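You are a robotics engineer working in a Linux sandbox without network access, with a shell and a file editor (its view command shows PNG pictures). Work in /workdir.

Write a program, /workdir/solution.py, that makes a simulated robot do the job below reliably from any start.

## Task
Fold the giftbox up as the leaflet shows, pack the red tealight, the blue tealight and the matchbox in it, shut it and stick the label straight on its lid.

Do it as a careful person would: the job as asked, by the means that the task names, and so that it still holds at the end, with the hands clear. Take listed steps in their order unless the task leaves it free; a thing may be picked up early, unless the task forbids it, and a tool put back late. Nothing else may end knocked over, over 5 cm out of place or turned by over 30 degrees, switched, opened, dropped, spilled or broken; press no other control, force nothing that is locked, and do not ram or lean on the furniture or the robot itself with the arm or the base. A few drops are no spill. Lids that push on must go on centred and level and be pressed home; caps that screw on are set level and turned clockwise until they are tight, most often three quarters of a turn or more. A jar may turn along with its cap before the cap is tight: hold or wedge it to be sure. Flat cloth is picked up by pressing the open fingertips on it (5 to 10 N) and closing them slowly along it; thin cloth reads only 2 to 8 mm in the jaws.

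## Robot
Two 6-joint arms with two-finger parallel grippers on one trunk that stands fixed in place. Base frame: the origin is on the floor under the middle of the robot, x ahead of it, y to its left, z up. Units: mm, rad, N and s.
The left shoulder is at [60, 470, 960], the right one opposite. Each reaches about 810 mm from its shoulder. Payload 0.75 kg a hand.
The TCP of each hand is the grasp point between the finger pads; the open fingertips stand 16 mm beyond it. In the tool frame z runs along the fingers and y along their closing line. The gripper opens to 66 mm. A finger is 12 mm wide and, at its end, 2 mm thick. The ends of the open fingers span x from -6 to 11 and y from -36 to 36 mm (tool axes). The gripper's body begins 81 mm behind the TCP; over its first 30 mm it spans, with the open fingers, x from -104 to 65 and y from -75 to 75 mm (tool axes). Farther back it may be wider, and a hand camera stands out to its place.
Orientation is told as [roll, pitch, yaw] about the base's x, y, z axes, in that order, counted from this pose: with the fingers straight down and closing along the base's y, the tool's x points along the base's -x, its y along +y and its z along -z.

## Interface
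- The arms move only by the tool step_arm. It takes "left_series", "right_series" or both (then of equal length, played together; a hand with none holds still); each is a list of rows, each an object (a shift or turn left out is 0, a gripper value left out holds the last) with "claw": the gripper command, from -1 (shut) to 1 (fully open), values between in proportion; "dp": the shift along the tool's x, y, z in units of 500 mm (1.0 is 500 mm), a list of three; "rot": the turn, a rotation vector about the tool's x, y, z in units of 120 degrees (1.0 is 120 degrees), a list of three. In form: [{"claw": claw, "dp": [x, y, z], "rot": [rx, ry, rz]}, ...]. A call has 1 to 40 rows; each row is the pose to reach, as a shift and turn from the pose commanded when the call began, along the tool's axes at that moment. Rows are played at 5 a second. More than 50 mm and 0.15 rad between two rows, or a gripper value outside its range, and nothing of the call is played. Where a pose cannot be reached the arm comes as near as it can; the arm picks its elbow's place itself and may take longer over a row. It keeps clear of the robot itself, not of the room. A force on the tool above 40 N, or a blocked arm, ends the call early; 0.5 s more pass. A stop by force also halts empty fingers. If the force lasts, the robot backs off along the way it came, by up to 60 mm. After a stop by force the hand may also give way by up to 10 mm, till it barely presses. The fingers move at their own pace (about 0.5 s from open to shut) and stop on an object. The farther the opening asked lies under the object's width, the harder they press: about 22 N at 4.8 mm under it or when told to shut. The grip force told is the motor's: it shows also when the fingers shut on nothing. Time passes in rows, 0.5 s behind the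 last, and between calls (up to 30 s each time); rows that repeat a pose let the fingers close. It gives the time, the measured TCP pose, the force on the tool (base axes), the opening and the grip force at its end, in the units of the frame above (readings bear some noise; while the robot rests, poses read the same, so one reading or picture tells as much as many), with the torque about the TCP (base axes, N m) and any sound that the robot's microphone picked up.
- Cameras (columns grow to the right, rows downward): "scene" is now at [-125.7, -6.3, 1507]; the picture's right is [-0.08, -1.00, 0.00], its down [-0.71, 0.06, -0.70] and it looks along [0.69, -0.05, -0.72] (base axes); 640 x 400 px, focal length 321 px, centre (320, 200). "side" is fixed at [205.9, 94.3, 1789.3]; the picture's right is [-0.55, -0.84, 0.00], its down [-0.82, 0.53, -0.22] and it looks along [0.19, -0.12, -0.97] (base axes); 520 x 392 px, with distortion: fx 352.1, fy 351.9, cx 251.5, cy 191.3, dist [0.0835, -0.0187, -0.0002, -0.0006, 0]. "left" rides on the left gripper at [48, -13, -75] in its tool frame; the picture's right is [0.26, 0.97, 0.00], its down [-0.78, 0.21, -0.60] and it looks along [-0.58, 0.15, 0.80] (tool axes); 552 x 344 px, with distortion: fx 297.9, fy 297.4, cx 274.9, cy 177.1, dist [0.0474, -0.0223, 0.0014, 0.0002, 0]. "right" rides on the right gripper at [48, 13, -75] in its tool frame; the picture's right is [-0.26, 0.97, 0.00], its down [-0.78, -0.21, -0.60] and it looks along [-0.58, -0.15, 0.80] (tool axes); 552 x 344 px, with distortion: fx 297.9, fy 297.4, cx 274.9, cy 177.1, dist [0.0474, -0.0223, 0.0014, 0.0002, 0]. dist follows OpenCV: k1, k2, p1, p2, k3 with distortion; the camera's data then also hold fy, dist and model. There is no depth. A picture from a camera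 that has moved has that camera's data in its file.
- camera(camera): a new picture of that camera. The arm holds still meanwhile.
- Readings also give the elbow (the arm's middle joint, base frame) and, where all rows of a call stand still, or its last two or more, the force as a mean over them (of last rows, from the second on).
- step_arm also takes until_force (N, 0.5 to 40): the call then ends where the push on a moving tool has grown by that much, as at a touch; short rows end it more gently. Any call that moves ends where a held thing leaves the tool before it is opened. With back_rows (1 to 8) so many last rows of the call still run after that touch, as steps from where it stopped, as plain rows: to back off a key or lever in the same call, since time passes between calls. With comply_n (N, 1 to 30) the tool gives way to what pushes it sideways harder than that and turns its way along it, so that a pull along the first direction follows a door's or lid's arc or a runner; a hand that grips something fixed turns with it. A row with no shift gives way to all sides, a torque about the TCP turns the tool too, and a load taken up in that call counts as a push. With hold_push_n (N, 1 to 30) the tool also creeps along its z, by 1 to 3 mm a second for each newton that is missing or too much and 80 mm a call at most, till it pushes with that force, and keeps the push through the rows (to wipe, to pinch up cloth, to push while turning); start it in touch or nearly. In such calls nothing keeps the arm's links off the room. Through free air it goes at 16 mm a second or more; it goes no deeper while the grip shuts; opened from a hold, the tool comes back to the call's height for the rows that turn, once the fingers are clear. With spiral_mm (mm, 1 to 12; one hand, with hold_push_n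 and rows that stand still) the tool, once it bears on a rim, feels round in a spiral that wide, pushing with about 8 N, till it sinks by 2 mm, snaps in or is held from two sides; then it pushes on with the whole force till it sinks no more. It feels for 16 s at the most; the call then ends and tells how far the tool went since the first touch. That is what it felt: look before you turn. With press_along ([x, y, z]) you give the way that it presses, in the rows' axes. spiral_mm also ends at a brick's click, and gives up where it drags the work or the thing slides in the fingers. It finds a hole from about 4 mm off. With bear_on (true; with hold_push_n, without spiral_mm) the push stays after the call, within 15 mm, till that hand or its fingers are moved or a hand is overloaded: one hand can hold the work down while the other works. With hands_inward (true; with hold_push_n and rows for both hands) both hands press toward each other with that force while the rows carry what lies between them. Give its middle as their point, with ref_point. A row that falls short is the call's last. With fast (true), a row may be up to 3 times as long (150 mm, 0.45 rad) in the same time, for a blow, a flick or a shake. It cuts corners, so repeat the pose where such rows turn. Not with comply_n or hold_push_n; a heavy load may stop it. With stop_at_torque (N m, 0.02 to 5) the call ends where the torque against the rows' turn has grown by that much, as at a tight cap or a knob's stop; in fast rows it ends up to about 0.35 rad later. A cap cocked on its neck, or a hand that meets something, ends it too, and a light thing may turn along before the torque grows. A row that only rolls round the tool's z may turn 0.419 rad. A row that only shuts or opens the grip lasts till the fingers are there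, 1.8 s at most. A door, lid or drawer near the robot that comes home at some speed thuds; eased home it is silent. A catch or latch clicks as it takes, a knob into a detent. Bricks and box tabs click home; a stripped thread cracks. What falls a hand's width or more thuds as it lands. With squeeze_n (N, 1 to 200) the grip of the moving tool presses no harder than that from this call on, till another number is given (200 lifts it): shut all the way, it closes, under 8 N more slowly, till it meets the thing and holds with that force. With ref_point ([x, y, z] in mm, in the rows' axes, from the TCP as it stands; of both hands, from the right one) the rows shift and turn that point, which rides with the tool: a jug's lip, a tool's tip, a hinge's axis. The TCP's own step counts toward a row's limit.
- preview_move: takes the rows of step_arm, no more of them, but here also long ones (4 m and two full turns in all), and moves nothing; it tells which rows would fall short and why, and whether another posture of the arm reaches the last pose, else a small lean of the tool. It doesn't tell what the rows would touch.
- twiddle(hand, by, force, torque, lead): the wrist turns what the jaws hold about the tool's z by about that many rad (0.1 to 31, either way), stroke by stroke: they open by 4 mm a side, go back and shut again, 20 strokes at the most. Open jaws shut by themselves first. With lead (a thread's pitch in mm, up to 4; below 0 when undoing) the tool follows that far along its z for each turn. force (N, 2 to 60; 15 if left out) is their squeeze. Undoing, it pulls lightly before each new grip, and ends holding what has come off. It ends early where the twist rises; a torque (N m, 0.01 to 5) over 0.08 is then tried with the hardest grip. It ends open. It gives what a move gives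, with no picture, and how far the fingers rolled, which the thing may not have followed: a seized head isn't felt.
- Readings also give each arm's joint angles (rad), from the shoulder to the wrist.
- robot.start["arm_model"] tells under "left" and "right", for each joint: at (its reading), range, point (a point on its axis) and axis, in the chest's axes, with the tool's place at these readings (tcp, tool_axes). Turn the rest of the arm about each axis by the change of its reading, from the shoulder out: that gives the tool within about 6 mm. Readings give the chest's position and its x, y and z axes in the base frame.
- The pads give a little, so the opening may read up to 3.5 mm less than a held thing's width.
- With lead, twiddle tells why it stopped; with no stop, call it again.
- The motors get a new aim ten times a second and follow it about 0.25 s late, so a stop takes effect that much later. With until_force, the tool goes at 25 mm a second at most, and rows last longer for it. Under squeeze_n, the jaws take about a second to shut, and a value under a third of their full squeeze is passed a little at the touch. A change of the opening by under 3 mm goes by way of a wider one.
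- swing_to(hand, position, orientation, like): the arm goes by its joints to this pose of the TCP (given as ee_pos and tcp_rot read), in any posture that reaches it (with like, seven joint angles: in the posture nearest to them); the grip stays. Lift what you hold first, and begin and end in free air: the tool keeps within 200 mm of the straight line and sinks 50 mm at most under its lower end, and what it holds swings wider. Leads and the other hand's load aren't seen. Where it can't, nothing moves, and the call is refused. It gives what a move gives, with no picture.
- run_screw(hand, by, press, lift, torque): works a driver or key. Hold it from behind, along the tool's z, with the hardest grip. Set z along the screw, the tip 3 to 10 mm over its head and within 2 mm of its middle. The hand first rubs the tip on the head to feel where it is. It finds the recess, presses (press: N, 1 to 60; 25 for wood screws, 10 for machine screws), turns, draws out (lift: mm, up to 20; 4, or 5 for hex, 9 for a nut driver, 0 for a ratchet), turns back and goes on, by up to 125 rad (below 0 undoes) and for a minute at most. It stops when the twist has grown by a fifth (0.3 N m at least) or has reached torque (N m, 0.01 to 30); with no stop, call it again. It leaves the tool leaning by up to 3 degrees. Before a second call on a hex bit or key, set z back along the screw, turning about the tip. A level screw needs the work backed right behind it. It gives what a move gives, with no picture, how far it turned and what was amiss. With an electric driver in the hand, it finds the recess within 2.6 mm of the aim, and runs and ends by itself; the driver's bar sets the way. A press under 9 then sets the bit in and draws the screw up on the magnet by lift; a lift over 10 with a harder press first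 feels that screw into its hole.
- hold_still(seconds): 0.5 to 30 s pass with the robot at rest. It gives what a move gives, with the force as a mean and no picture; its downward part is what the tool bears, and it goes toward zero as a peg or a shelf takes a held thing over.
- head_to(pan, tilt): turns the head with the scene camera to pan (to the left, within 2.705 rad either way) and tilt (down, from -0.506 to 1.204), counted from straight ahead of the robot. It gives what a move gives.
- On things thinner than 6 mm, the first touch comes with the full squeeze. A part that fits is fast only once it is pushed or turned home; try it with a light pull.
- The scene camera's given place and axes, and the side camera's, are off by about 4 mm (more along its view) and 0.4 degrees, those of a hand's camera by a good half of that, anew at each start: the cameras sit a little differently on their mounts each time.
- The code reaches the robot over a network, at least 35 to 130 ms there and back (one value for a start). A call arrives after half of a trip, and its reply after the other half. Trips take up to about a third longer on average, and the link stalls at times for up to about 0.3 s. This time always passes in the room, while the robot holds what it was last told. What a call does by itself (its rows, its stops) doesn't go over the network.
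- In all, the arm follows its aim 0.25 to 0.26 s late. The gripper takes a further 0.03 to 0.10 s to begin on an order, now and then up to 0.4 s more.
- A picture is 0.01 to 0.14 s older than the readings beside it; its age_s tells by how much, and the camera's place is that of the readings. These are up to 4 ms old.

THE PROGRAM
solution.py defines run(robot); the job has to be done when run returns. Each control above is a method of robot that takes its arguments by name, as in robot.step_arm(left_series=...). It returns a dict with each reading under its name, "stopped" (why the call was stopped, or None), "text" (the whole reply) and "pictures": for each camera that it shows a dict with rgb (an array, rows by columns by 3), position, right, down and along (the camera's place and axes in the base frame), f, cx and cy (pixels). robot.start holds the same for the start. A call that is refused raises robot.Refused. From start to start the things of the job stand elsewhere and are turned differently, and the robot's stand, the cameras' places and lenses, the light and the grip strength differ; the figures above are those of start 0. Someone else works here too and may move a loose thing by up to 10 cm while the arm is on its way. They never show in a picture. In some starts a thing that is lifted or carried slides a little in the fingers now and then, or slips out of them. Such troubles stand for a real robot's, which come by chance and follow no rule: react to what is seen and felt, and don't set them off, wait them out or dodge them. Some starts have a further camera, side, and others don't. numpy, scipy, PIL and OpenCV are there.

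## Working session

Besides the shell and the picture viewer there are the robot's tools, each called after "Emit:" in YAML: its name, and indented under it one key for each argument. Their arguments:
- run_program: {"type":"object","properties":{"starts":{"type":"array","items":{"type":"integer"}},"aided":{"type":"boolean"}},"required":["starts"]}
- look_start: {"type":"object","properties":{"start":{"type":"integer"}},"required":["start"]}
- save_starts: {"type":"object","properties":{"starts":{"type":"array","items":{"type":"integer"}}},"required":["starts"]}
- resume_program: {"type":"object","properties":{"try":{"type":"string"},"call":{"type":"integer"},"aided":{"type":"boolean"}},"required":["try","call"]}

Start 0 reads:
time_s: 0.0
left_ee_pos: [389.6, 261.9, 1041.3]
left_tcp_rot: [0.012, 0.018, -0.002]
left_contact_force: [-0.2, 0.1, -0.3]
left_torque: [-0.03, -0.03, -0.01]
left_opening: 66.2
left_grasp_force: 0.1
left_joint angles: [0.564, 0.119, 0.0, 1.485, 0.0, 1.56, 0.56]
left_elbow: [138.6, 421.2, 1251.7]
right_ee_pos: [284.3, -41.9, 1052.1]
right_tcp_rot: [-0.018, 0.012, 0.009]
right_contact_force: [0.6, -0.1, 1.0]
right_torque: [0.03, 0.0, 0.01]
right_opening: 66.0
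right_grasp_force: 0.0
right_joint angles: [1.087, 0.485, 0.0, 0.904, 0.003, 1.775, 1.079]
right_elbow: [152.2, -300.7, 1196.1]
chest position: [-0.1, 0.0, 960.0]
chest axes: [[1.0, 0.0004, 0.0], [-0.0004, 1.0, 0.0], [0.0, 0.0, 1.0]]
head pan, tilt: [-0.077, 0.799]
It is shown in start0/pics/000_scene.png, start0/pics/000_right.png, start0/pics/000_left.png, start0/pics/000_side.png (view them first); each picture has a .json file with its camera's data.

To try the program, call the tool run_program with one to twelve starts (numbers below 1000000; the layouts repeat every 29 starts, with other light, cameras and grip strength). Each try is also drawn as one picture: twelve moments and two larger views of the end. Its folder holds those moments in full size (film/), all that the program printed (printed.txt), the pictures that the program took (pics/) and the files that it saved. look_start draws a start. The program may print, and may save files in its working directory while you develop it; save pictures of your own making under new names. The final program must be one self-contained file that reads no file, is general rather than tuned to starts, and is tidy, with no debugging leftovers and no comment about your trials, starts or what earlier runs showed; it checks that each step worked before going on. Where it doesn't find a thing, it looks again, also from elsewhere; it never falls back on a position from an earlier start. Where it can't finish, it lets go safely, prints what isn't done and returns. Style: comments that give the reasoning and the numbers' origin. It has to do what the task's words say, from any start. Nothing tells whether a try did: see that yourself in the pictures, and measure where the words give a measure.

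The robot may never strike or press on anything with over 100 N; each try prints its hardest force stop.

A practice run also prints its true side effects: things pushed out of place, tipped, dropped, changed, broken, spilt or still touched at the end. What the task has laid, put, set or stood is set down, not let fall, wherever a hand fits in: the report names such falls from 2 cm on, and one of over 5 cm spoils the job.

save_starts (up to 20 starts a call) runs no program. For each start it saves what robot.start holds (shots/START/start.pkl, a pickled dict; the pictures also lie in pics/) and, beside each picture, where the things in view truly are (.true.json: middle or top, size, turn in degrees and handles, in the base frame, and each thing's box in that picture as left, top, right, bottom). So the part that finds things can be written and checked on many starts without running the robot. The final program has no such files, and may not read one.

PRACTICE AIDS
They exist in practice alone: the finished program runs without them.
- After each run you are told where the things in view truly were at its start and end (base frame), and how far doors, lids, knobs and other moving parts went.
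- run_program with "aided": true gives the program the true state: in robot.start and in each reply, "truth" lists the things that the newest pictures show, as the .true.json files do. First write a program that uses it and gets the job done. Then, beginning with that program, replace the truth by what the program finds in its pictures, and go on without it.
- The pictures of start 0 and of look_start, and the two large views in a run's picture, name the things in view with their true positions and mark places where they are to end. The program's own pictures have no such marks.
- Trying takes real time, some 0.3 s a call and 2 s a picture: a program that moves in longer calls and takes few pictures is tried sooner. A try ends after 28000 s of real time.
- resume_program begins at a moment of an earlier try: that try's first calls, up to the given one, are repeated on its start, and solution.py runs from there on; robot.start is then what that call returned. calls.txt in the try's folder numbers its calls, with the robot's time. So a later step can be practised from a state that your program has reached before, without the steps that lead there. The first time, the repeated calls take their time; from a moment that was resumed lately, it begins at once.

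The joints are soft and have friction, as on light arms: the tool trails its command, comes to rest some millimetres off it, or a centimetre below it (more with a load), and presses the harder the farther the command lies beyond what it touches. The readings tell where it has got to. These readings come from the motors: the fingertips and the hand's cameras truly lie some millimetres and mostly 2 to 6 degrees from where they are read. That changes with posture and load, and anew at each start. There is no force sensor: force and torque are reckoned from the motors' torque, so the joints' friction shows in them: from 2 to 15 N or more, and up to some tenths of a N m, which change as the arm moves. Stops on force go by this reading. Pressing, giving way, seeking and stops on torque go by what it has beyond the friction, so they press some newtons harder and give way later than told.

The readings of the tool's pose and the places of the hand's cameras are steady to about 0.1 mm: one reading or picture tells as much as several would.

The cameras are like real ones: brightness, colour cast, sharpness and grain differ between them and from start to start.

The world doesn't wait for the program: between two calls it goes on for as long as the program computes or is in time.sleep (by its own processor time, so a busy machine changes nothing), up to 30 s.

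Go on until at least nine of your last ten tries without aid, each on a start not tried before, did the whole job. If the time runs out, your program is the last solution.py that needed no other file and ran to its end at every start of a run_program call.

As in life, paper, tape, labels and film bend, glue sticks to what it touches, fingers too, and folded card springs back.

```bash
cd /workdir; ls -laR . | head -50; for f in start0/pics/*.json; do echo $f; cat $f; echo; done; nproc; free -g; python3 -V; pip list 2>/dev/null | head -50
```

```text
.:
total 16
drwxr-xr-x  4 agent agent 4096 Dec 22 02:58 .
drwxr-xr-x 22 root  root  4096 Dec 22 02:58 ..
drwxr-xr-x  2 agent agent 4096 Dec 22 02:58 pics
drwxr-xr-x  3 agent agent 4096 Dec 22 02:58 start0

./pics:
total 8
drwxr-xr-x 2 agent agent 4096 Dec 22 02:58 .
drwxr-xr-x 4 agent agent 4096 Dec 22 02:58 ..

./start0:
total 12
drwxr-xr-x 3 agent agent 4096 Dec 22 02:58 .
drwxr-xr-x 4 agent agent 4096 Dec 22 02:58 ..
drwxr-xr-x 2 agent agent 4096 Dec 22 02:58 pics

./start0/pics:
total 1092
drwxr-xr-x 2 agent agent   4096 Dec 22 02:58 .
drwxr-xr-x 3 agent agent   4096 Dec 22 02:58 ..
-rw-r--r-- 1 agent agent    272 Jan  1  1970 000_left.json
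-rw-r--r-- 1 agent agent 225621 Jan  1  1970 000_left.png
-rw-r--r-- 1 agent agent    274 Jan  1  1970 000_right.json
-rw-r--r-- 1 agent agent 249030 Jan  1  1970 000_right.png
-rw-r--r-- 1 agent agent    194 Jan  1  1970 000_scene.json
-rw-r--r-- 1 agent agent 330865 Jan  1  1970 000_scene.png
-rw-r--r-- 1 agent agent    275 Jan  1  1970 000_side.json
-rw-r--r-- 1 agent agent 280340 Jan  1  1970 000_side.png
start0/pics/000_left.json
{"position": [344.5, 247.9, 1116.5], "right": [-0.2555, 0.9667, 0.0156], "down": [0.7859, 0.1983, 0.5856], "along": [0.563, 0.1619, -0.8105], "f": 297.9, "cx": 274.9, "cy": 177.1, "fy": 297.4, "dist": [0.0474, -0.0223, 0.0014, 0.0002, 0], "model": "radial", "age_s": 0.04}
start0/pics/000_right.json
{"position": [237.0, -27.9, 1126.8], "right": [0.2467, 0.9689, -0.0212], "down": [0.7844, -0.1868, 0.5913], "along": [0.569, -0.1625, -0.8062], "f": 297.9, "cx": 274.9, "cy": 177.1, "fy": 297.4, "dist": [0.0474, -0.0223, 0.0014, 0.0002, 0], "model": "radial", "age_s": 0.03}
start0/pics/000_scene.json
{"position": [-125.7, -6.3, 1507.0], "right": [-0.0769, -0.997, 0.0], "down": [-0.715, 0.0552, -0.697], "along": [0.6949, -0.0536, -0.7171], "f": 321.3, "cx": 320.0, "cy": 200.0, "age_s": 0.031}
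start0/pics/000_side.json
{"position": [205.9, 94.3, 1789.3], "right": [-0.5456, -0.8381, 0.0], "down": [-0.817, 0.5319, -0.2228], "along": [0.1868, -0.1216, -0.9749], "f": 352.1, "cx": 251.5, "cy": 191.3, "fy": 351.9, "dist": [0.0835, -0.0187, -0.0002, -0.0006, 0], "model": "radial", "age_s": 0.087}
2
               total        used        free      shared  buff/cache   available
Mem:               3           0           3           0           0           3
Swap:              0           0           0
Python 3.13.15
```

View /workdir/start0/pics/000_scene.png

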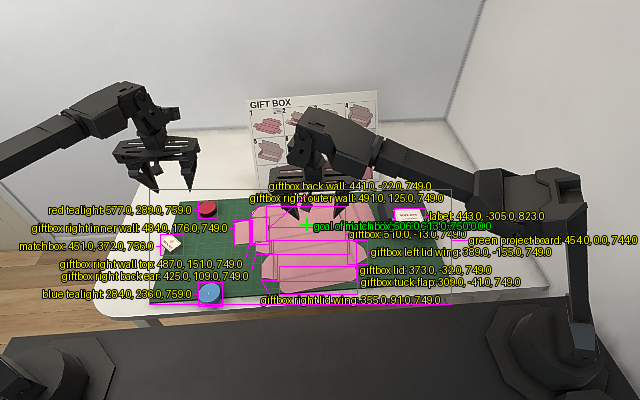

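View /workdir/start0/pics/000_right.png

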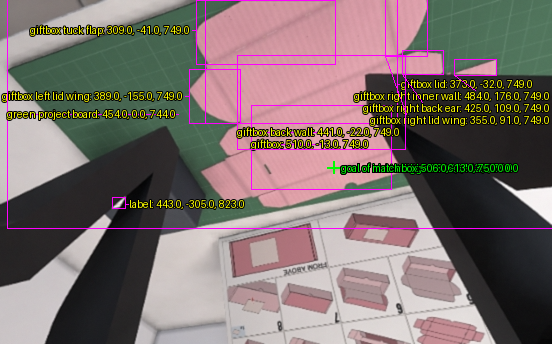

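View /workdir/start0/pics/000_left.png

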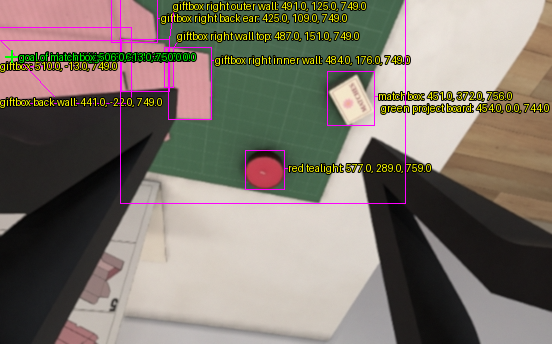

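View /workdir/start0/pics/000_side.png

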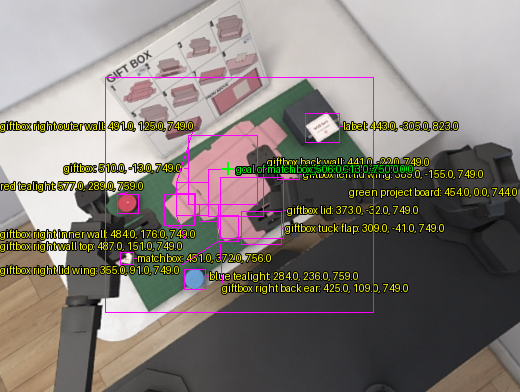

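Emit:
save_starts:
  starts: [0,1,2,3,4,5,6,7,8,9,10,11,12,13,14,15,16,17,18,19]

```text
shots/0: start.pkl, pics/000_scene.true.json, pics/000_right.true.json, pics/000_left.true.json, pics/000_side.true.json
shots/1: start.pkl, pics/000_scene.true.json, pics/000_right.true.json, pics/000_left.true.json, pics/000_side.true.json
shots/2: start.pkl, pics/000_scene.true.json, pics/000_right.true.json, pics/000_left.true.json, pics/000_side.true.json
shots/3: start.pkl, pics/000_scene.true.json, pics/000_right.true.json, pics/000_left.true.json, pics/000_side.true.json
shots/4: start.pkl, pics/000_scene.true.json, pics/000_right.true.json, pics/000_left.true.json, pics/000_side.true.json
shots/5: start.pkl, pics/000_scene.true.json, pics/000_right.true.json, pics/000_left.true.json, pics/000_side.true.json
shots/6: start.pkl, pics/000_scene.true.json, pics/000_right.true.json, pics/000_left.true.json, pics/000_side.true.json
shots/7: start.pkl, pics/000_scene.true.json, pics/000_right.true.json, pics/000_left.true.json, pics/000_side.true.json
shots/8: start.pkl, pics/000_scene.true.json, pics/000_right.true.json, pics/000_left.true.json, pics/000_side.true.json
shots/9: start.pkl, pics/000_scene.true.json, pics/000_right.true.json, pics/000_left.true.json, pics/000_side.true.json
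shots/10: start.pkl, pics/000_scene.true.json, pics/000_right.true.json, pics/000_left.true.json, pics/000_side.true.json
shots/11: start.pkl, pics/000_scene.true.json, pics/000_right.true.json, pics/000_left.true.json, pics/000_side.true.json
shots/12: start.pkl, pics/000_scene.true.json, pics/000_right.true.json, pics/000_left.true.json, pics/000_side.true.json
shots/13: start.pkl, pics/000_scene.true.json, pics/000_right.true.json, pics/000_left.true.json, pics/000_side.true.json
shots/14: start.pkl, pics/000_scene.true.json, pics/000_right.true.json, pics/000_left.true.json, pics/000_side.true.json
shots/15: start.pkl, pics/000_scene.true.json, pics/000_right.true.json, pics/000_left.true.json, pics/000_side.true.json
shots/16: start.pkl, pics/000_scene.true.json, pics/000_right.true.json, pics/000_left.true.json, pics/000_side.true.json
shots/17: start.pkl, pics/000_scene.true.json, pics/000_right.true.json, pics/000_left.true.json, pics/000_side.true.json
shots/18: start.pkl, pics/000_scene.true.json, pics/000_right.true.json, pics/000_left.true.json, pics/000_side.true.json
shots/19: start.pkl, pics/000_scene.true.json, pics/000_right.true.json, pics/000_left.true.json, pics/000_side.true.json
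```

Emit:
save_starts:
  starts: [20,21,22,23,24,25,26,27,28]

```text
shots/20: start.pkl, pics/000_scene.true.json, pics/000_right.true.json, pics/000_left.true.json, pics/000_side.true.json
shots/21: start.pkl, pics/000_scene.true.json, pics/000_right.true.json, pics/000_left.true.json, pics/000_side.true.json
shots/22: start.pkl, pics/000_scene.true.json, pics/000_right.true.json, pics/000_left.true.json, pics/000_side.true.json
shots/23: start.pkl, pics/000_scene.true.json, pics/000_right.true.json, pics/000_left.true.json, pics/000_side.true.json
shots/24: start.pkl, pics/000_scene.true.json, pics/000_right.true.json, pics/000_left.true.json, pics/000_side.true.json
shots/25: start.pkl, pics/000_scene.true.json, pics/000_right.true.json, pics/000_left.true.json, pics/000_side.true.json
shots/26: start.pkl, pics/000_scene.true.json, pics/000_right.true.json, pics/000_left.true.json, pics/000_side.true.json
shots/27: start.pkl, pics/000_scene.true.json, pics/000_right.true.json, pics/000_left.true.json, pics/000_side.true.json
shots/28: start.pkl, pics/000_scene.true.json, pics/000_right.true.json, pics/000_left.true.json, pics/000_side.true.json
```

```bash
cd /workdir; ls -R shots/0; cat shots/0/pics/000_scene.true.json; echo; python3 -c "
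import pickle,pprint
s=pickle.load(open('shots/0/start.pkl','rb'))
for k,v in s.items():
    if k=='pictures':
        for c,p in v.items(): print(c,{a:(b.shape if hasattr(b,'shape') else b) for a,b in p.items()})
    else: print(k); pprint.pprint(v,width=200)
"
```

```text
shots/0:
pics
start.pkl

shots/0/pics:
000_left.json
000_left.png
000_left.true.json
000_right.json
000_right.png
000_right.true.json
000_scene.json
000_scene.png
000_scene.true.json
000_side.json
000_side.png
000_side.true.json
{"time_s": 0.0, "things": [{"name": "giftbox", "centre": [510.0, -13.0, 749.0], "size": [231.0, 92.0, 2.0], "yaw": 98.0, "tilt": 0, "foot_top_z": [748.0, 750.0], "box": [266, 206, 345, 240]}, {"name": "red tealight", "centre": [577.0, 289.0, 759.0], "size": [55.0, 55.0, 22.0], "yaw": -107.0, "tilt": 0, "foot_top_z": [748.0, 770.0], "box": [198, 201, 217, 218]}, {"name": "giftbox inside", "top": [506.0, -13.0, 750.0], "size": [192.0, 66.0], "yaw": 98.0}, {"name": "blue tealight", "centre": [284.0, 236.0, 759.0], "size": [55.0, 55.0, 22.0], "yaw": 162.0, "tilt": 0, "foot_top_z": [748.0, 770.0], "box": [198, 282, 222, 306]}, {"name": "matchbox", "centre": [451.0, 372.0, 756.0], "size": [53.0, 36.0, 16.0], "yaw": -134.0, "tilt": 0, "foot_top_z": [748.0, 764.0], "box": [160, 234, 183, 255]}, {"name": "label", "centre": [443.0, -305.0, 823.0], "size": [75.0, 62.0, 0.0], "yaw": -90.0, "tilt": 0, "foot_top_z": [823.0, 824.0], "box": [394, 208, 425, 227]}, {"name": "giftbox tuck flap", "centre": [309.0, -41.0, 749.0], "handles": [[296.0, -43.0, 749.0]], "moves": "turns", "axis": [-0.14, 0.99, 0.0], "pivot": [329.0, -38.0, 749.0], "now": -0.0, "shut_open": [90.0, 0.0], "box": [279, 266, 357, 294]}, {"name": "giftbox lid", "centre": [373.0, -32.0, 749.0], "moves": "turns", "axis": [-0.14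, 0.99, 0.0], "pivot": [418.0, -26.0, 749.0], "now": -0.0, "shut_open": [90.0, 0.0], "box": [273, 240, 356, 281]}, {"name": "giftbox right inner wall", "centre": [484.0, 176.0, 749.0], "handles": [[482.0, 191.0, 749.0]], "moves": "turns", "axis": [0.99, 0.14, 0.0], "pivot": [487.0, 153.0, 749.0], "now": -0.0, "shut_open": [90.0, 0.0], "box": [234, 220, 251, 245]}, {"name": "giftbox right wall top", "centre": [487.0, 151.0, 749.0], "moves": "turns", "axis": [0.99, 0.14, 0.0], "pivot": [488.0, 148.0, 749.0], "now": -0.0, "shut_open": [90.0, 0.0], "box": [249, 220, 252, 243]}, {"name": "giftbox right back ear", "centre": [425.0, 109.0, 749.0], "handles": [[426.0, 124.0, 749.0]], "moves": "turns", "axis": [0.99, 0.14, 0.0], "pivot": [425.0, 90.0, 749.0], "now": 0.0, "shut_open": [90.0, 0.0], "box": [255, 241, 271, 254]}, {"name": "giftbox right lid wing", "centre": [355.0, 91.0, 749.0], "handles": [[343.0, 104.0, 749.0]], "moves": "turns", "axis": [0.99, 0.14, 0.0], "pivot": [359.0, 75.0, 749.0], "now": 0.0, "shut_open": [90.0, 0.0], "box": [261, 254, 277, 280]}, {"name": "giftbox right outer wall", "centre": [491.0, 125.0, 749.0], "moves": "turns", "axis": [0.99, 0.14, 0.0], "pivot": [494.0, 102.0, 749.0], "now": 0.0, "shut_open": [90.0, 0.0], "box": [250, 217, 269, 244]}, {"name": "giftbox back wall", "centre": [441.0, -22.0, 749.0], "moves": "turns", "axis": [-0.14, 0.99, 0.0], "pivot": [464.0, -19.0, 749.0], "now": -0.0, "shut_open": [90.0, 0.0], "box": [269, 227, 349, 254]}, {"name": "giftbox left lid wing", "centre": [389.0, -155.0, 749.0], "handles": [[382.0, -171.0, 749.0]], "moves": "turns", "axis": [-0.99, -0.14, 0.0], "pivot": [389.0, -138.0, 749.0], "now": 0.0, "shut_open": [90.0, 0.0], "box": [347, 240, 367, 264]}, {"name": "green project board", "centre": [454.0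, 0.0, 744.0], "size": [780.0, 350.0, 8.0], "yaw": -90.0, "tilt": 0, "foot_top_z": [740.0, 748.0], "box": [149, 189, 451, 304]}]}
stopped
None
text
('time_s: 0.0\n'
 'left_ee_pos: [389.6, 261.9, 1041.3]\n'
 'left_tcp_rot: [0.012, 0.018, -0.002]\n'
 'left_contact_force: [-0.2, 0.1, -0.3]\n'
 'left_torque: [-0.03, -0.03, -0.01]\n'
 'left_opening: 66.2\n'
 'left_grasp_force: 0.1\n'
 'left_joint angles: [0.564, 0.119, 0.0, 1.485, 0.0, 1.56, 0.56]\n'
 'left_elbow: [138.6, 421.2, 1251.7]\n'
 'right_ee_pos: [284.3, -41.9, 1052.1]\n'
 'right_tcp_rot: [-0.018, 0.012, 0.009]\n'
 'right_contact_force: [0.6, -0.1, 1.0]\n'
 'right_torque: [0.03, 0.0, 0.01]\n'
 'right_opening: 66.0\n'
 'right_grasp_force: 0.0\n'
 'right_joint angles: [1.087, 0.485, 0.0, 0.904, 0.003, 1.775, 1.079]\n'
 'right_elbow: [152.2, -300.7, 1196.1]\n'
 'chest position: [-0.1, 0.0, 960.0]\n'
 'chest axes: [[1.0, 0.0004, 0.0], [-0.0004, 1.0, 0.0], [0.0, 0.0, 1.0]]\n'
 'head pan, tilt: [-0.077, 0.799]')
time_s
0.0
left_ee_pos
[389.6, 261.9, 1041.3]
left_tcp_rot
[0.012, 0.018, -0.002]
left_contact_force
[-0.2, 0.1, -0.3]
left_torque
[-0.03, -0.03, -0.01]
left_opening
66.2
left_grasp_force
0.1
left_joint angles
[0.564, 0.119, 0.0, 1.485, 0.0, 1.56, 0.56]
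left_elbow
[138.6, 421.2, 1251.7]
right_ee_pos
[284.3, -41.9, 1052.1]
right_tcp_rot
[-0.018, 0.012, 0.009]
right_contact_force
[0.6, -0.1, 1.0]
right_torque
[0.03, 0.0, 0.01]
right_opening
66.0
right_grasp_force
0.0
right_joint angles
[1.087, 0.485, 0.0, 0.904, 0.003, 1.775, 1.079]
right_elbow
[152.2, -300.7, 1196.1]
chest position
[-0.1, 0.0, 960.0]
chest axes
[[1.0, 0.0004, 0.0], [-0.0004, 1.0, 0.0], [0.0, 0.0, 1.0]]
head pan, tilt
[-0.077, 0.799]
scene {'position': (3,), 'right': (3,), 'down': (3,), 'along': (3,), 'f': 321.3, 'cx': 320.0, 'cy': 200.0, 'age_s': 0.031, 'rgb': (400, 640, 3)}
right {'position': (3,), 'right': (3,), 'down': (3,), 'along': (3,), 'f': 297.9, 'cx': 274.9, 'cy': 177.1, 'fy': 297.4, 'dist': (5,), 'model': 'radial', 'age_s': 0.03, 'rgb': (344, 552, 3)}
left {'position': (3,), 'right': (3,), 'down': (3,), 'along': (3,), 'f': 297.9, 'cx': 274.9, 'cy': 177.1, 'fy': 297.4, 'dist': (5,), 'model': 'radial', 'age_s': 0.04, 'rgb': (344, 552, 3)}
side {'position': (3,), 'right': (3,), 'down': (3,), 'along': (3,), 'f': 352.1, 'cx': 251.5, 'cy': 191.3, 'fy': 351.9, 'dist': (5,), 'model': 'radial', 'age_s': 0.087, 'rgb': (392, 520, 3)}
arm_model
{'left': {'at': [0.56357, 0.11833, 0.0, 1.48528, -0.00017, 1.55998, 0.56077],
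          'axis': [[0.0, 0.0, -1.0], [0.5342, 0.8453, 0.0], [0.0, 0.0, 0.0], [0.5342, 0.8453, 0.0], [-0.8449, 0.5339, 0.0329], [0.5342, 0.8453, 0.0002], [0.0187, -0.012, 0.9998]],
          'point': [[60.0, 470.0, -48.0], [60.0, 470.0, 0.0], [60.0, 470.0, 0.0], [139.9, 419.5, 290.9], [308.9, 312.7, 284.3], [393.4, 259.3, 281.0], [391.4, 260.6, 176.3]],
          'range': [[-3.05433, 3.05433], [-1.81514, 1.22173], [0.0, 0.0], [0.03491, 3.10669], [-3.05433, 3.05433], [-1.8326, 2.19911], [-3.05433, 3.05433]],
          'slides': [False, False, False, False, False, False, False],
          'tcp': [389.8, 261.7, 81.3],
          'tool_axes': [[-0.9998, 0.0019, 0.0179], [0.0021, 0.9999, 0.0119], [-0.0179, 0.012, -0.9998]]},
 'right': {'at': [1.08699, 0.48538, 0.0, 0.90356, 0.00279, 1.77483, 1.07879],
           'axis': [[0.0, 0.0, 1.0], [-0.8853, 0.4651, 0.0], [0.0, 0.0, 0.0], [-0.8853, 0.4651, 0.0], [0.4574, 0.8707, 0.1808], [-0.8855, 0.4647, 0.0027], [-0.0128, -0.0184, -0.9997]],
           'point': [[60.0, -470.0, -48.1], [60.0, -470.0, 0.0], [60.0, -470.0, 0.0], [149.6, -299.5, 237.6], [241.1, -125.3, 273.7], [286.8, -38.3, 291.8], [285.5, -40.2, 187.1]],
           'range': [[-3.05433, 3.05433], [-1.81514, 1.22173], [0.0, 0.0], [0.03491, 3.10669], [-3.05433, 3.05433], [-1.8326, 2.19911], [-3.05433, 3.05433]],
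           'slides': [False, False, False, False, False, False, False],
           'tcp': [284.4, -41.9, 92.1],
           'tool_axes': [[-0.9999, -0.0079, 0.0121], [-0.0081, 0.9998, -0.0183], [-0.012, -0.0184, -0.9998]]}}
```

```bash
cd /workdir; python3 -c "
import cv2,numpy,scipy,PIL;print(cv2.__version__,numpy.__version__,scipy.__version__,PIL.__version__)
try:
    import matplotlib; print('mpl')
except Exception as e: print(e)
import numpy as np
ims=[cv2.imread(f'shots/{i}/pics/000_scene.png') for i in range(12)]
rows=[np.hstack(ims[i:i+3]) for i in range(0,12,3)]
cv2.imwrite('pics/m0.png',np.vstack(rows))
"
```

```text
4.12.0 2.3.5 1.16.1 12.3.0
No module named 'matplotlib'
```

View /workdir/pics/m0.png

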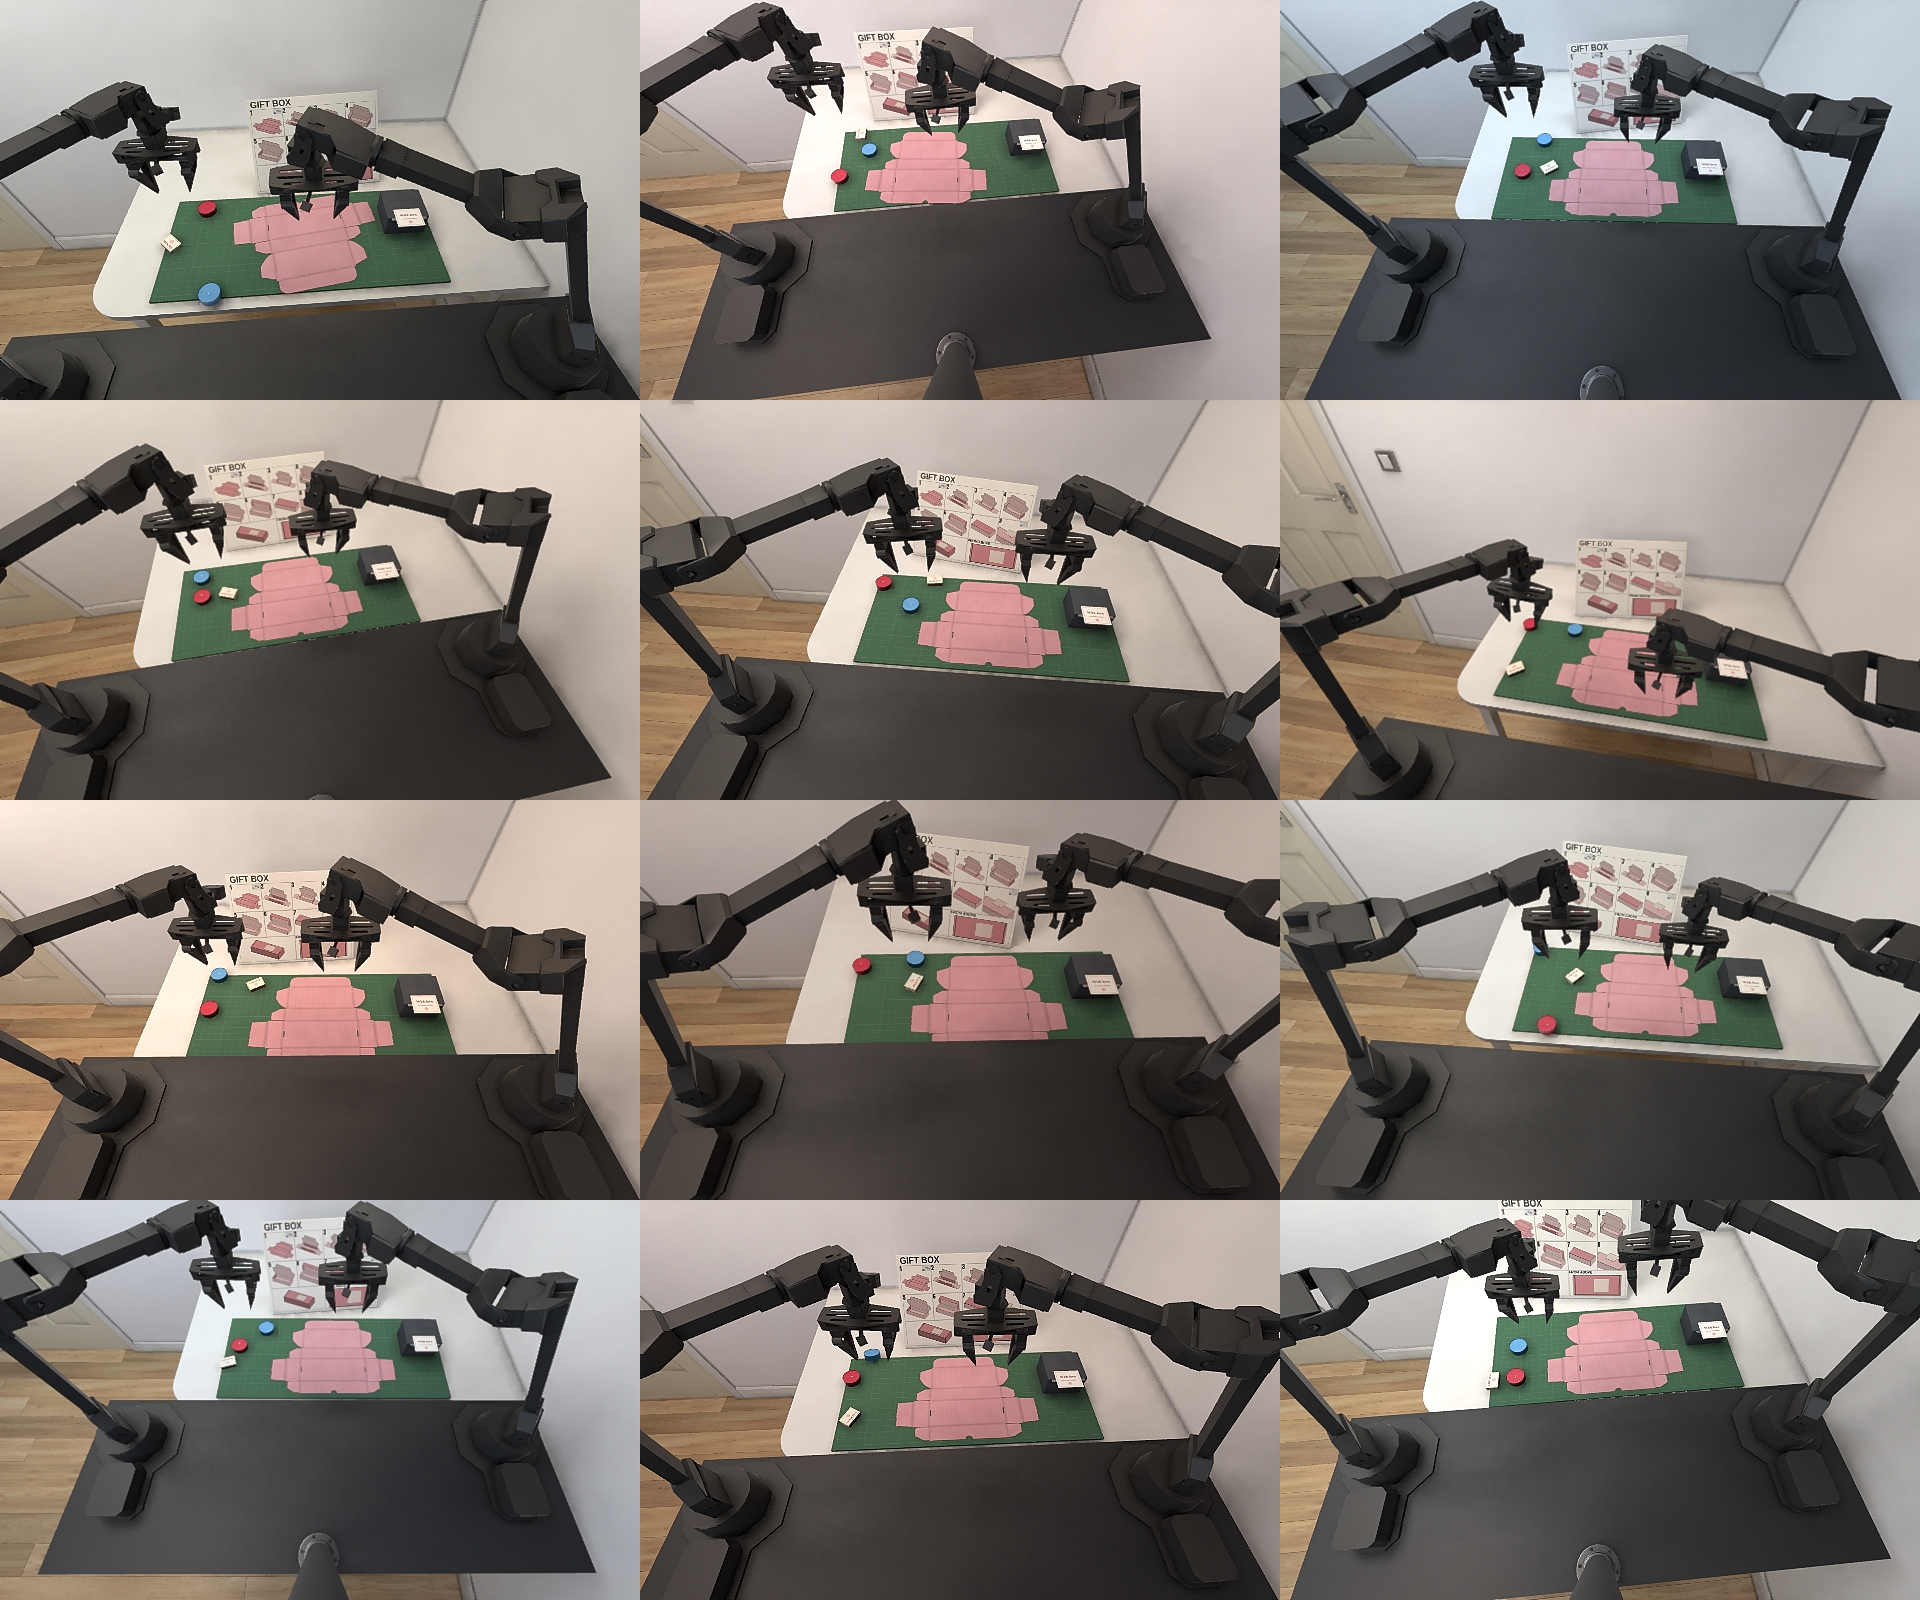

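```bash
cd /workdir; cat > tab.py <<'E'
import json,glob,pickle
for i in range(29):
    T={}
    for f in sorted(glob.glob(f'shots/{i}/pics/*.true.json')):
        for t in json.load(open(f))['things']: T.setdefault(t['name'],t)
    s=pickle.load(open(f'shots/{i}/start.pkl','rb'))
    def g(n):
        t=T.get(n)
        return '-' if not t else f"{[int(v) for v in t.get('centre',t.get('top'))]} {t.get('yaw'):.0f}"
    print(i,'box',g('giftbox'),T['giftbox']['size'],'board',g('green project board'),'label',g('label'),'R',g('red tealight'),'B',g('blue tealight'),'M',g('matchbox'),'side' if 'side' in s['pictures'] else '', s['chest position'])
    if i in(1,4):
        for n,t in T.items(): print('   ',{k:v for k,v in t.items() if k!='box'})
E
python3 tab.py
```

```text
0 box [510, -13, 749] 98 [231.0, 92.0, 2.0] board [454, 0, 744] -90 label [443, -305, 823] -90 R [577, 289, 759] -107 B [284, 236, 759] 162 M [451, 372, 756] -134 side [-0.1, 0.0, 960.0]
1 box [323, 53, 749] -96 [231.0, 92.0, 2.0] board - label [396, -327, 823] -90 R [361, 357, 759] -160 B [469, 260, 759] -169 M [556, 298, 756] 178 side [0.1, -0.0, 960.0]
    {'name': 'giftbox', 'centre': [323.0, 53.0, 749.0], 'size': [231.0, 92.0, 2.0], 'yaw': -96.0, 'tilt': 0, 'foot_top_z': [748.0, 750.0]}
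    {'name': 'red tealight', 'centre': [361.0, 357.0, 759.0], 'size': [55.0, 55.0, 22.0], 'yaw': -160.0, 'tilt': 0, 'foot_top_z': [748.0, 770.0]}
    {'name': 'giftbox inside', 'top': [327.0, 53.0, 750.0], 'size': [192.0, 66.0], 'yaw': -96.0}
    {'name': 'blue tealight', 'centre': [469.0, 260.0, 759.0], 'size': [55.0, 55.0, 22.0], 'yaw': -169.0, 'tilt': 0, 'foot_top_z': [748.0, 770.0]}
    {'name': 'matchbox', 'centre': [556.0, 298.0, 756.0], 'size': [53.0, 36.0, 16.0], 'yaw': 178.0, 'tilt': 0, 'foot_top_z': [748.0, 764.0]}
    {'name': 'label', 'centre': [396.0, -327.0, 823.0], 'size': [75.0, 62.0, 0.0], 'yaw': -90.0, 'tilt': 0, 'foot_top_z': [823.0, 824.0]}
    {'name': 'giftbox right outer wall', 'centre': [309.0, -86.0, 749.0], 'moves': 'turns', 'axis': [-1.0, 0.1, 0.0], 'pivot': [312.0, -62.0, 749.0], 'now': 0.0, 'shut_open': [90.0, 0.0]}
    {'name': 'giftbox right front ear', 'centre': [243.0, -72.0, 749.0], 'handles': [[245.0, -87.0, 749.0]], 'moves': 'turns', 'axis': [-1.0, 0.1, 0.0], 'pivot': [242.0, -53.0, 749.0], 'now': -0.0, 'shut_open': [90.0, 0.0]}
    {'name': 'giftbox left inner wall', 'centre': [341.0, 243.0, 749.0], 'handles': [[343.0, 258.0, 749.0]], 'moves': 'turns', 'axis': [1.0, -0.1, 0.0], 'pivot': [339.0, 220.0, 749.0], 'now': -0.0, 'shut_open': [90.0, 0.0]}
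    {'name': 'giftbox front wall', 'centre': [254.0, 60.0, 749.0], 'moves': 'turns', 'axis': [0.1, 1.0, 0.0], 'pivot': [277.0, 58.0, 749.0], 'now': 0.0, 'shut_open': [90.0, 0.0]}
    {'name': 'giftbox right wall top', 'centre': [307.0, -111.0, 749.0], 'moves': 'turns', 'axis': [-1.0, 0.1, 0.0], 'pivot': [307.0, -109.0, 749.0], 'now': -0.0, 'shut_open': [90.0, 0.0]}
    {'name': 'giftbox left wall top', 'centre': [339.0, 218.0, 749.0], 'moves': 'turns', 'axis': [1.0, -0.1, 0.0], 'pivot': [339.0, 215.0, 749.0], 'now': -0.0, 'shut_open': [90.0, 0.0]}
    {'name': 'giftbox right back ear', 'centre': [377.0, -86.0, 749.0], 'handles': [[372.0, -100.0, 749.0]], 'moves': 'turns', 'axis': [-1.0, 0.1, 0.0], 'pivot': [382.0, -66.0, 749.0], 'now': 0.0, 'shut_open': [90.0, 0.0]}
    {'name': 'giftbox left outer wall', 'centre': [336.0, 192.0, 749.0], 'moves': 'turns', 'axis': [1.0, -0.1, 0.0], 'pivot': [334.0, 168.0, 749.0], 'now': 0.0, 'shut_open': [90.0, 0.0]}
    {'name': 'giftbox right inner wall', 'centre': [304.0, -136.0, 749.0], 'handles': [[303.0, -152.0, 749.0]], 'moves': 'turns', 'axis': [-1.0, 0.1, 0.0], 'pivot': [307.0, -114.0, 749.0], 'now': -0.0, 'shut_open': [90.0, 0.0]}
    {'name': 'giftbox left back ear', 'centre': [403.0, 179.0, 749.0], 'handles': [[401.0, 194.0, 749.0]], 'moves': 'turns', 'axis': [1.0, -0.1, 0.0], 'pivot': [404.0, 159.0, 749.0], 'now': 0.0, 'shut_open': [90.0, 0.0]}
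2 box [333, -27, 749] -90 [231.0, 92.0, 2.0] board [398, -27, 744] -90 label [386, -332, 823] -90 R [400, 288, 759] -120 B [547, 230, 759] 167 M [420, 198, 756] -56 side [0.1, -0.0, 959.9]
3 box [334, -14, 749] -90 [231.0, 92.0, 2.0] board [399, -14, 744] -90 label [387, -319, 823] -90 R [433, 294, 759] 1 B [519, 302, 759] -27 M [436, 209, 756] -111 side [0.0, 0.2, 960.2]
4 box [339, -50, 749] -90 [231.0, 92.0, 2.0] board - label [393, -355, 823] -90 R [524, 319, 759] 113 B [434, 207, 759] -144 M [553, 144, 756] -83 side [-0.2, -0.0, 959.9]
    {'name': 'giftbox', 'centre': [339.0, -50.0, 749.0], 'size': [231.0, 92.0, 2.0], 'yaw': -90.0, 'tilt': 0, 'foot_top_z': [748.0, 750.0]}
    {'name': 'red tealight', 'centre': [524.0, 319.0, 759.0], 'size': [55.0, 55.0, 22.0], 'yaw': 113.0, 'tilt': 0, 'foot_top_z': [748.0, 770.0]}
    {'name': 'giftbox inside', 'top': [343.0, -50.0, 750.0], 'size': [192.0, 66.0], 'yaw': -90.0}
    {'name': 'blue tealight', 'centre': [434.0, 207.0, 759.0], 'size': [55.0, 55.0, 22.0], 'yaw': -144.0, 'tilt': 0, 'foot_top_z': [748.0, 770.0]}
    {'name': 'matchbox', 'centre': [553.0, 144.0, 756.0], 'size': [53.0, 36.0, 16.0], 'yaw': -83.0, 'tilt': 0, 'foot_top_z': [748.0, 764.0]}
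    {'name': 'label', 'centre': [393.0, -355.0, 823.0], 'size': [75.0, 62.0, 0.0], 'yaw': -90.0, 'tilt': 0, 'foot_top_z': [823.0, 824.0]}
    {'name': 'giftbox right outer wall', 'centre': [339.0, -189.0, 749.0], 'moves': 'turns', 'axis': [-1.0, 0.0, 0.0], 'pivot': [339.0, -166.0, 749.0], 'now': 0.0, 'shut_open': [90.0, 0.0]}
    {'name': 'giftbox right front ear', 'centre': [271.0, -183.0, 749.0], 'handles': [[275.0, -197.0, 749.0]], 'moves': 'turns', 'axis': [-1.0, 0.0, 0.0], 'pivot': [269.0, -163.0, 749.0], 'now': -0.0, 'shut_open': [90.0, 0.0]}
    {'name': 'giftbox right wall top', 'centre': [339.0, -215.0, 749.0], 'moves': 'turns', 'axis': [-1.0, 0.0, 0.0], 'pivot': [339.0, -213.0, 749.0], 'now': -0.0, 'shut_open': [90.0, 0.0]}
    {'name': 'giftbox right back ear', 'centre': [407.0, -183.0, 749.0], 'handles': [[403.0, -197.0, 749.0]], 'moves': 'turns', 'axis': [-1.0, 0.0, 0.0], 'pivot': [409.0, -163.0, 749.0], 'now': 0.0, 'shut_open': [90.0, 0.0]}
    {'name': 'giftbox right inner wall', 'centre': [339.0, -240.0, 749.0], 'handles': [[339.0, -256.0, 749.0]], 'moves': 'turns', 'axis': [-1.0, 0.0, 0.0], 'pivot': [339.0, -218.0, 749.0], 'now': -0.0, 'shut_open': [90.0, 0.0]}
    {'name': 'giftbox front wall', 'centre': [270.0, -50.0, 749.0], 'moves': 'turns', 'axis': [0.0, 1.0, 0.0], 'pivot': [293.0, -50.0, 749.0], 'now': 0.0, 'shut_open': [90.0, 0.0]}
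    {'name': 'giftbox left inner wall', 'centre': [339.0, 140.0, 749.0], 'handles': [[339.0, 156.0, 749.0]], 'moves': 'turns', 'axis': [1.0, 0.0, 0.0], 'pivot': [339.0, 118.0, 749.0], 'now': -0.0, 'shut_open': [90.0, 0.0]}
    {'name': 'giftbox left wall top', 'centre': [339.0, 115.0, 749.0], 'moves': 'turns', 'axis': [1.0, 0.0, 0.0], 'pivot': [339.0, 113.0, 749.0], 'now': -0.0, 'shut_open': [90.0, 0.0]}
    {'name': 'giftbox left outer wall', 'centre': [339.0, 89.0, 749.0], 'moves': 'turns', 'axis': [1.0, 0.0, 0.0], 'pivot': [339.0, 66.0, 749.0], 'now': 0.0, 'shut_open': [90.0, 0.0]}
    {'name': 'giftbox left front ear', 'centre': [271.0, 83.0, 749.0], 'handles': [[275.0, 97.0, 749.0]], 'moves': 'turns', 'axis': [1.0, 0.0, 0.0], 'pivot': [269.0, 63.0, 749.0], 'now': -0.0, 'shut_open': [90.0, 0.0]}
5 box [437, 17, 749] -91 [231.0, 92.0, 2.0] board - label [487, -289, 823] -91 R [632, 395, 759] 90 B [630, 223, 759] -165 M [428, 375, 756] -52 side [0.0, 0.0, 960.0]
6 box [289, 0, 749] -90 [231.0, 92.0, 2.0] board [354, 0, 744] -90 label [343, -305, 823] -90 R [374, 352, 759] 93 B [518, 350, 759] -97 M [477, 219, 756] 118 side [0.1, 0.2, 960.1]
7 box [289, -100, 749] -90 [231.0, 92.0, 2.0] board [354, -100, 744] -90 label [343, -405, 823] -90 R [470, 275, 759] 33 B [495, 113, 759] 59 M [407, 113, 756] -24 side [0.0, 0.0, 960.0]
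8 box [389, -100, 749] -90 [231.0, 92.0, 2.0] board [454, -100, 744] -90 label [443, -405, 823] -90 R [297, 187, 759] -146 B [607, 264, 759] 77 M [491, 130, 756] 141 side [-0.0, -0.0, 959.9]
9 box [339, -50, 749] -90 [231.0, 92.0, 2.0] board [404, -50, 744] -90 label [393, -355, 823] -90 R [433, 285, 759] 2 B [514, 196, 759] 60 M [362, 318, 756] 107 side [-0.0, 0.0, 960.0]
10 box [339, -50, 749] -90 [231.0, 92.0, 2.0] board - label [393, -355, 823] -90 R [480, 318, 759] -103 B [582, 265, 758] 132 M [331, 300, 756] -30 side [0.0, 0.1, 960.0]
11 box [335, -98, 749] -90 [231.0, 92.0, 2.0] board [400, -97, 744] -90 label [391, -403, 823] -90 R [311, 211, 759] -174 B [426, 208, 759] 7 M [305, 282, 756] 179 side [0.1, -0.0, 960.0]
12 box [390, 16, 749] -90 [231.0, 92.0, 2.0] board [455, 17, 744] -90 label [444, -288, 823] -90 R [286, 314, 759] 52 B [598, 227, 759] -91 M [449, 394, 756] -60 side [0.0, 0.2, 960.1]
13 box [386, -19, 749] -90 [231.0, 92.0, 2.0] board - label [441, -324, 823] -90 R [321, 325, 759] -3 B [585, 296, 759] 100 M [468, 309, 756] -104 side [-0.1, 0.1, 960.1]
14 box [287, 65, 749] -105 [231.0, 92.0, 2.0] board [354, 0, 744] -90 label [343, -305, 823] -90 R [536, 338, 757] -25 B [445, 347, 759] -152 M [358, 328, 756] 118 side [0.1, -0.1, 959.9]
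15 box [385, -52, 749] -90 [231.0, 92.0, 2.0] board - label [441, -356, 823] -90 R [376, 310, 759] 15 B [589, 276, 759] 165 M [457, 235, 756] -146 side [0.0, 0.1, 960.1]
16 box [320, -92, 749] -102 [231.0, 92.0, 2.0] board [404, -50, 744] -90 label [393, -355, 823] -90 R [361, 321, 759] 112 B [534, 323, 759] 129 M [505, 139, 756] 100 side [0.2, 0.1, 959.7]
17 box [386, -76, 749] -90 [231.0, 92.0, 2.0] board [451, -75, 744] -90 label [442, -380, 823] -90 R [395, 269, 759] -133 B [290, 139, 759] 104 M [482, 130, 756] 129 side [-0.0, 0.1, 960.1]
18 box [389, -50, 749] -90 [231.0, 92.0, 2.0] board - label [443, -355, 823] -90 R [645, 223, 756] -77 B [434, 254, 759] 139 M [467, 169, 756] 80 side [0.0, 0.1, 959.8]
19 box [387, -24, 749] -90 [231.0, 92.0, 2.0] board [452, -24, 744] -90 label [442, -329, 823] -90 R [368, 319, 759] -19 B [584, 282, 759] -157 M [343, 234, 756] -71 side [-0.1, -0.2, 959.9]
20 box [389, 0, 749] -90 [231.0, 92.0, 2.0] board - label [443, -305, 823] -90 R [377, 319, 759] 55 B [604, 211, 759] 171 M [555, 383, 756] 59 side [0.1, -0.3, 959.9]
21 box [334, 14, 749] -90 [231.0, 92.0, 2.0] board [399, 14, 744] -90 label [388, -291, 823] -90 R [391, 395, 759] -107 B [573, 325, 759] -154 M [325, 277, 756] 98 side [0.1, -0.1, 959.9]
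22 box [385, -64, 749] -90 [231.0, 92.0, 2.0] board - label [438, -369, 823] -90 R [457, 284, 759] -111 B [590, 286, 759] 112 M [330, 255, 756] -147 side [0.0, 0.1, 959.8]
23 box [386, -73, 749] -89 [231.0, 92.0, 2.0] board [451, -72, 744] -89 label [445, -378, 823] -89 R [553, 127, 759] -39 B [420, 311, 759] -123 M [592, 211, 756] 142 side [-0.0, 0.1, 960.0]
24 box [392, -21, 749] -90 [231.0, 92.0, 2.0] board - label [487, -288, 823] -90 R [567, 389, 759] 119 B [563, 262, 759] 56 M [350, 247, 756] 88 side [0.1, -0.1, 959.8]
25 box [332, -121, 749] -90 [231.0, 92.0, 2.0] board [397, -121, 744] -90 label [386, -426, 823] -90 R [548, 210, 759] 76 B [297, 175, 759] -157 M [544, 84, 756] 142 side [-0.1, 0.1, 960.0]
26 box [382, 11, 749] -89 [231.0, 92.0, 2.0] board [447, 12, 744] -89 label [441, -293, 823] -89 R [515, 369, 759] 80 B [530, 267, 759] -19 M [339, 352, 756] 90 side [-0.0, 0.0, 959.9]
27 box [368, -37, 749] -90 [231.0, 92.0, 2.0] board - label [443, -355, 823] -90 R [344, 298, 759] -2 B [522, 195, 759] 119 M [466, 296, 756] 59 side [-0.1, 0.1, 960.3]
28 box [289, 0, 749] -90 [231.0, 92.0, 2.0] board [354, 0, 744] -90 label [343, -305, 823] -90 R [455, 377, 759] 54 B [539, 277, 757] -92 M [388, 208, 756] 27 side [0.0, -0.0, 960.1]
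```

```bash
cd /workdir; cat > solution.py <<'E'
import numpy as np, pickle
from scipy.spatial.transform import Rotation as Rot
R0=np.diag([-1.,1,-1])
def Rrpy(r): return Rot.from_euler('xyz',r).as_matrix()@R0
def rpy(R): return Rot.from_matrix(R@R0).as_euler('xyz').tolist()
def run(robot):
    print(robot.start.keys()); print([m for m in dir(robot) if not m.startswith('_')])
    def go(h,p,o):
        try:
            r=robot.swing_to(hand=h,position=list(p),orientation=list(o))
            print(h,p,o,r['text'])
        except robot.Refused as e: print('refused',p,o,e)
    go('left',[330,420,1100],[0,0,0])
    go('right',[330,-420,1100],[0,0,0])
    robot.camera(camera='scene'); robot.camera(camera='side')
    go('right',[520,-30,930],[0,-0.7,0])
    robot.camera(camera='right')
    go('right',[600,-110,960],[0,-0.7,0])
    robot.camera(camera='right')
    go('right',[600,20,960],[0,-0.7,0])
    robot.camera(camera='right')
    go('right',[600,20,860],[0,-0.7,0])
    robot.camera(camera='right')
    go('right',[600,-110,860],[0,-0.7,0])
    robot.camera(camera='right')
    go('right',[400,-50,950],[0,0.6,0])
    robot.camera(camera='right')
    go('right',[300,-350,880],[0,-0.3,0])
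    robot.camera(camera='right')
    go('right',[340,-150,820],[0,0.3,0])
    robot.camera(camera='right')
    r=robot.step_arm(right_series=[{'claw':-1}]*3)
    print(r['text'],r['pictures'].keys())
    robot.camera(camera='right');robot.camera(camera='side');robot.camera(camera='scene')
E
```

```text
(no output)
```

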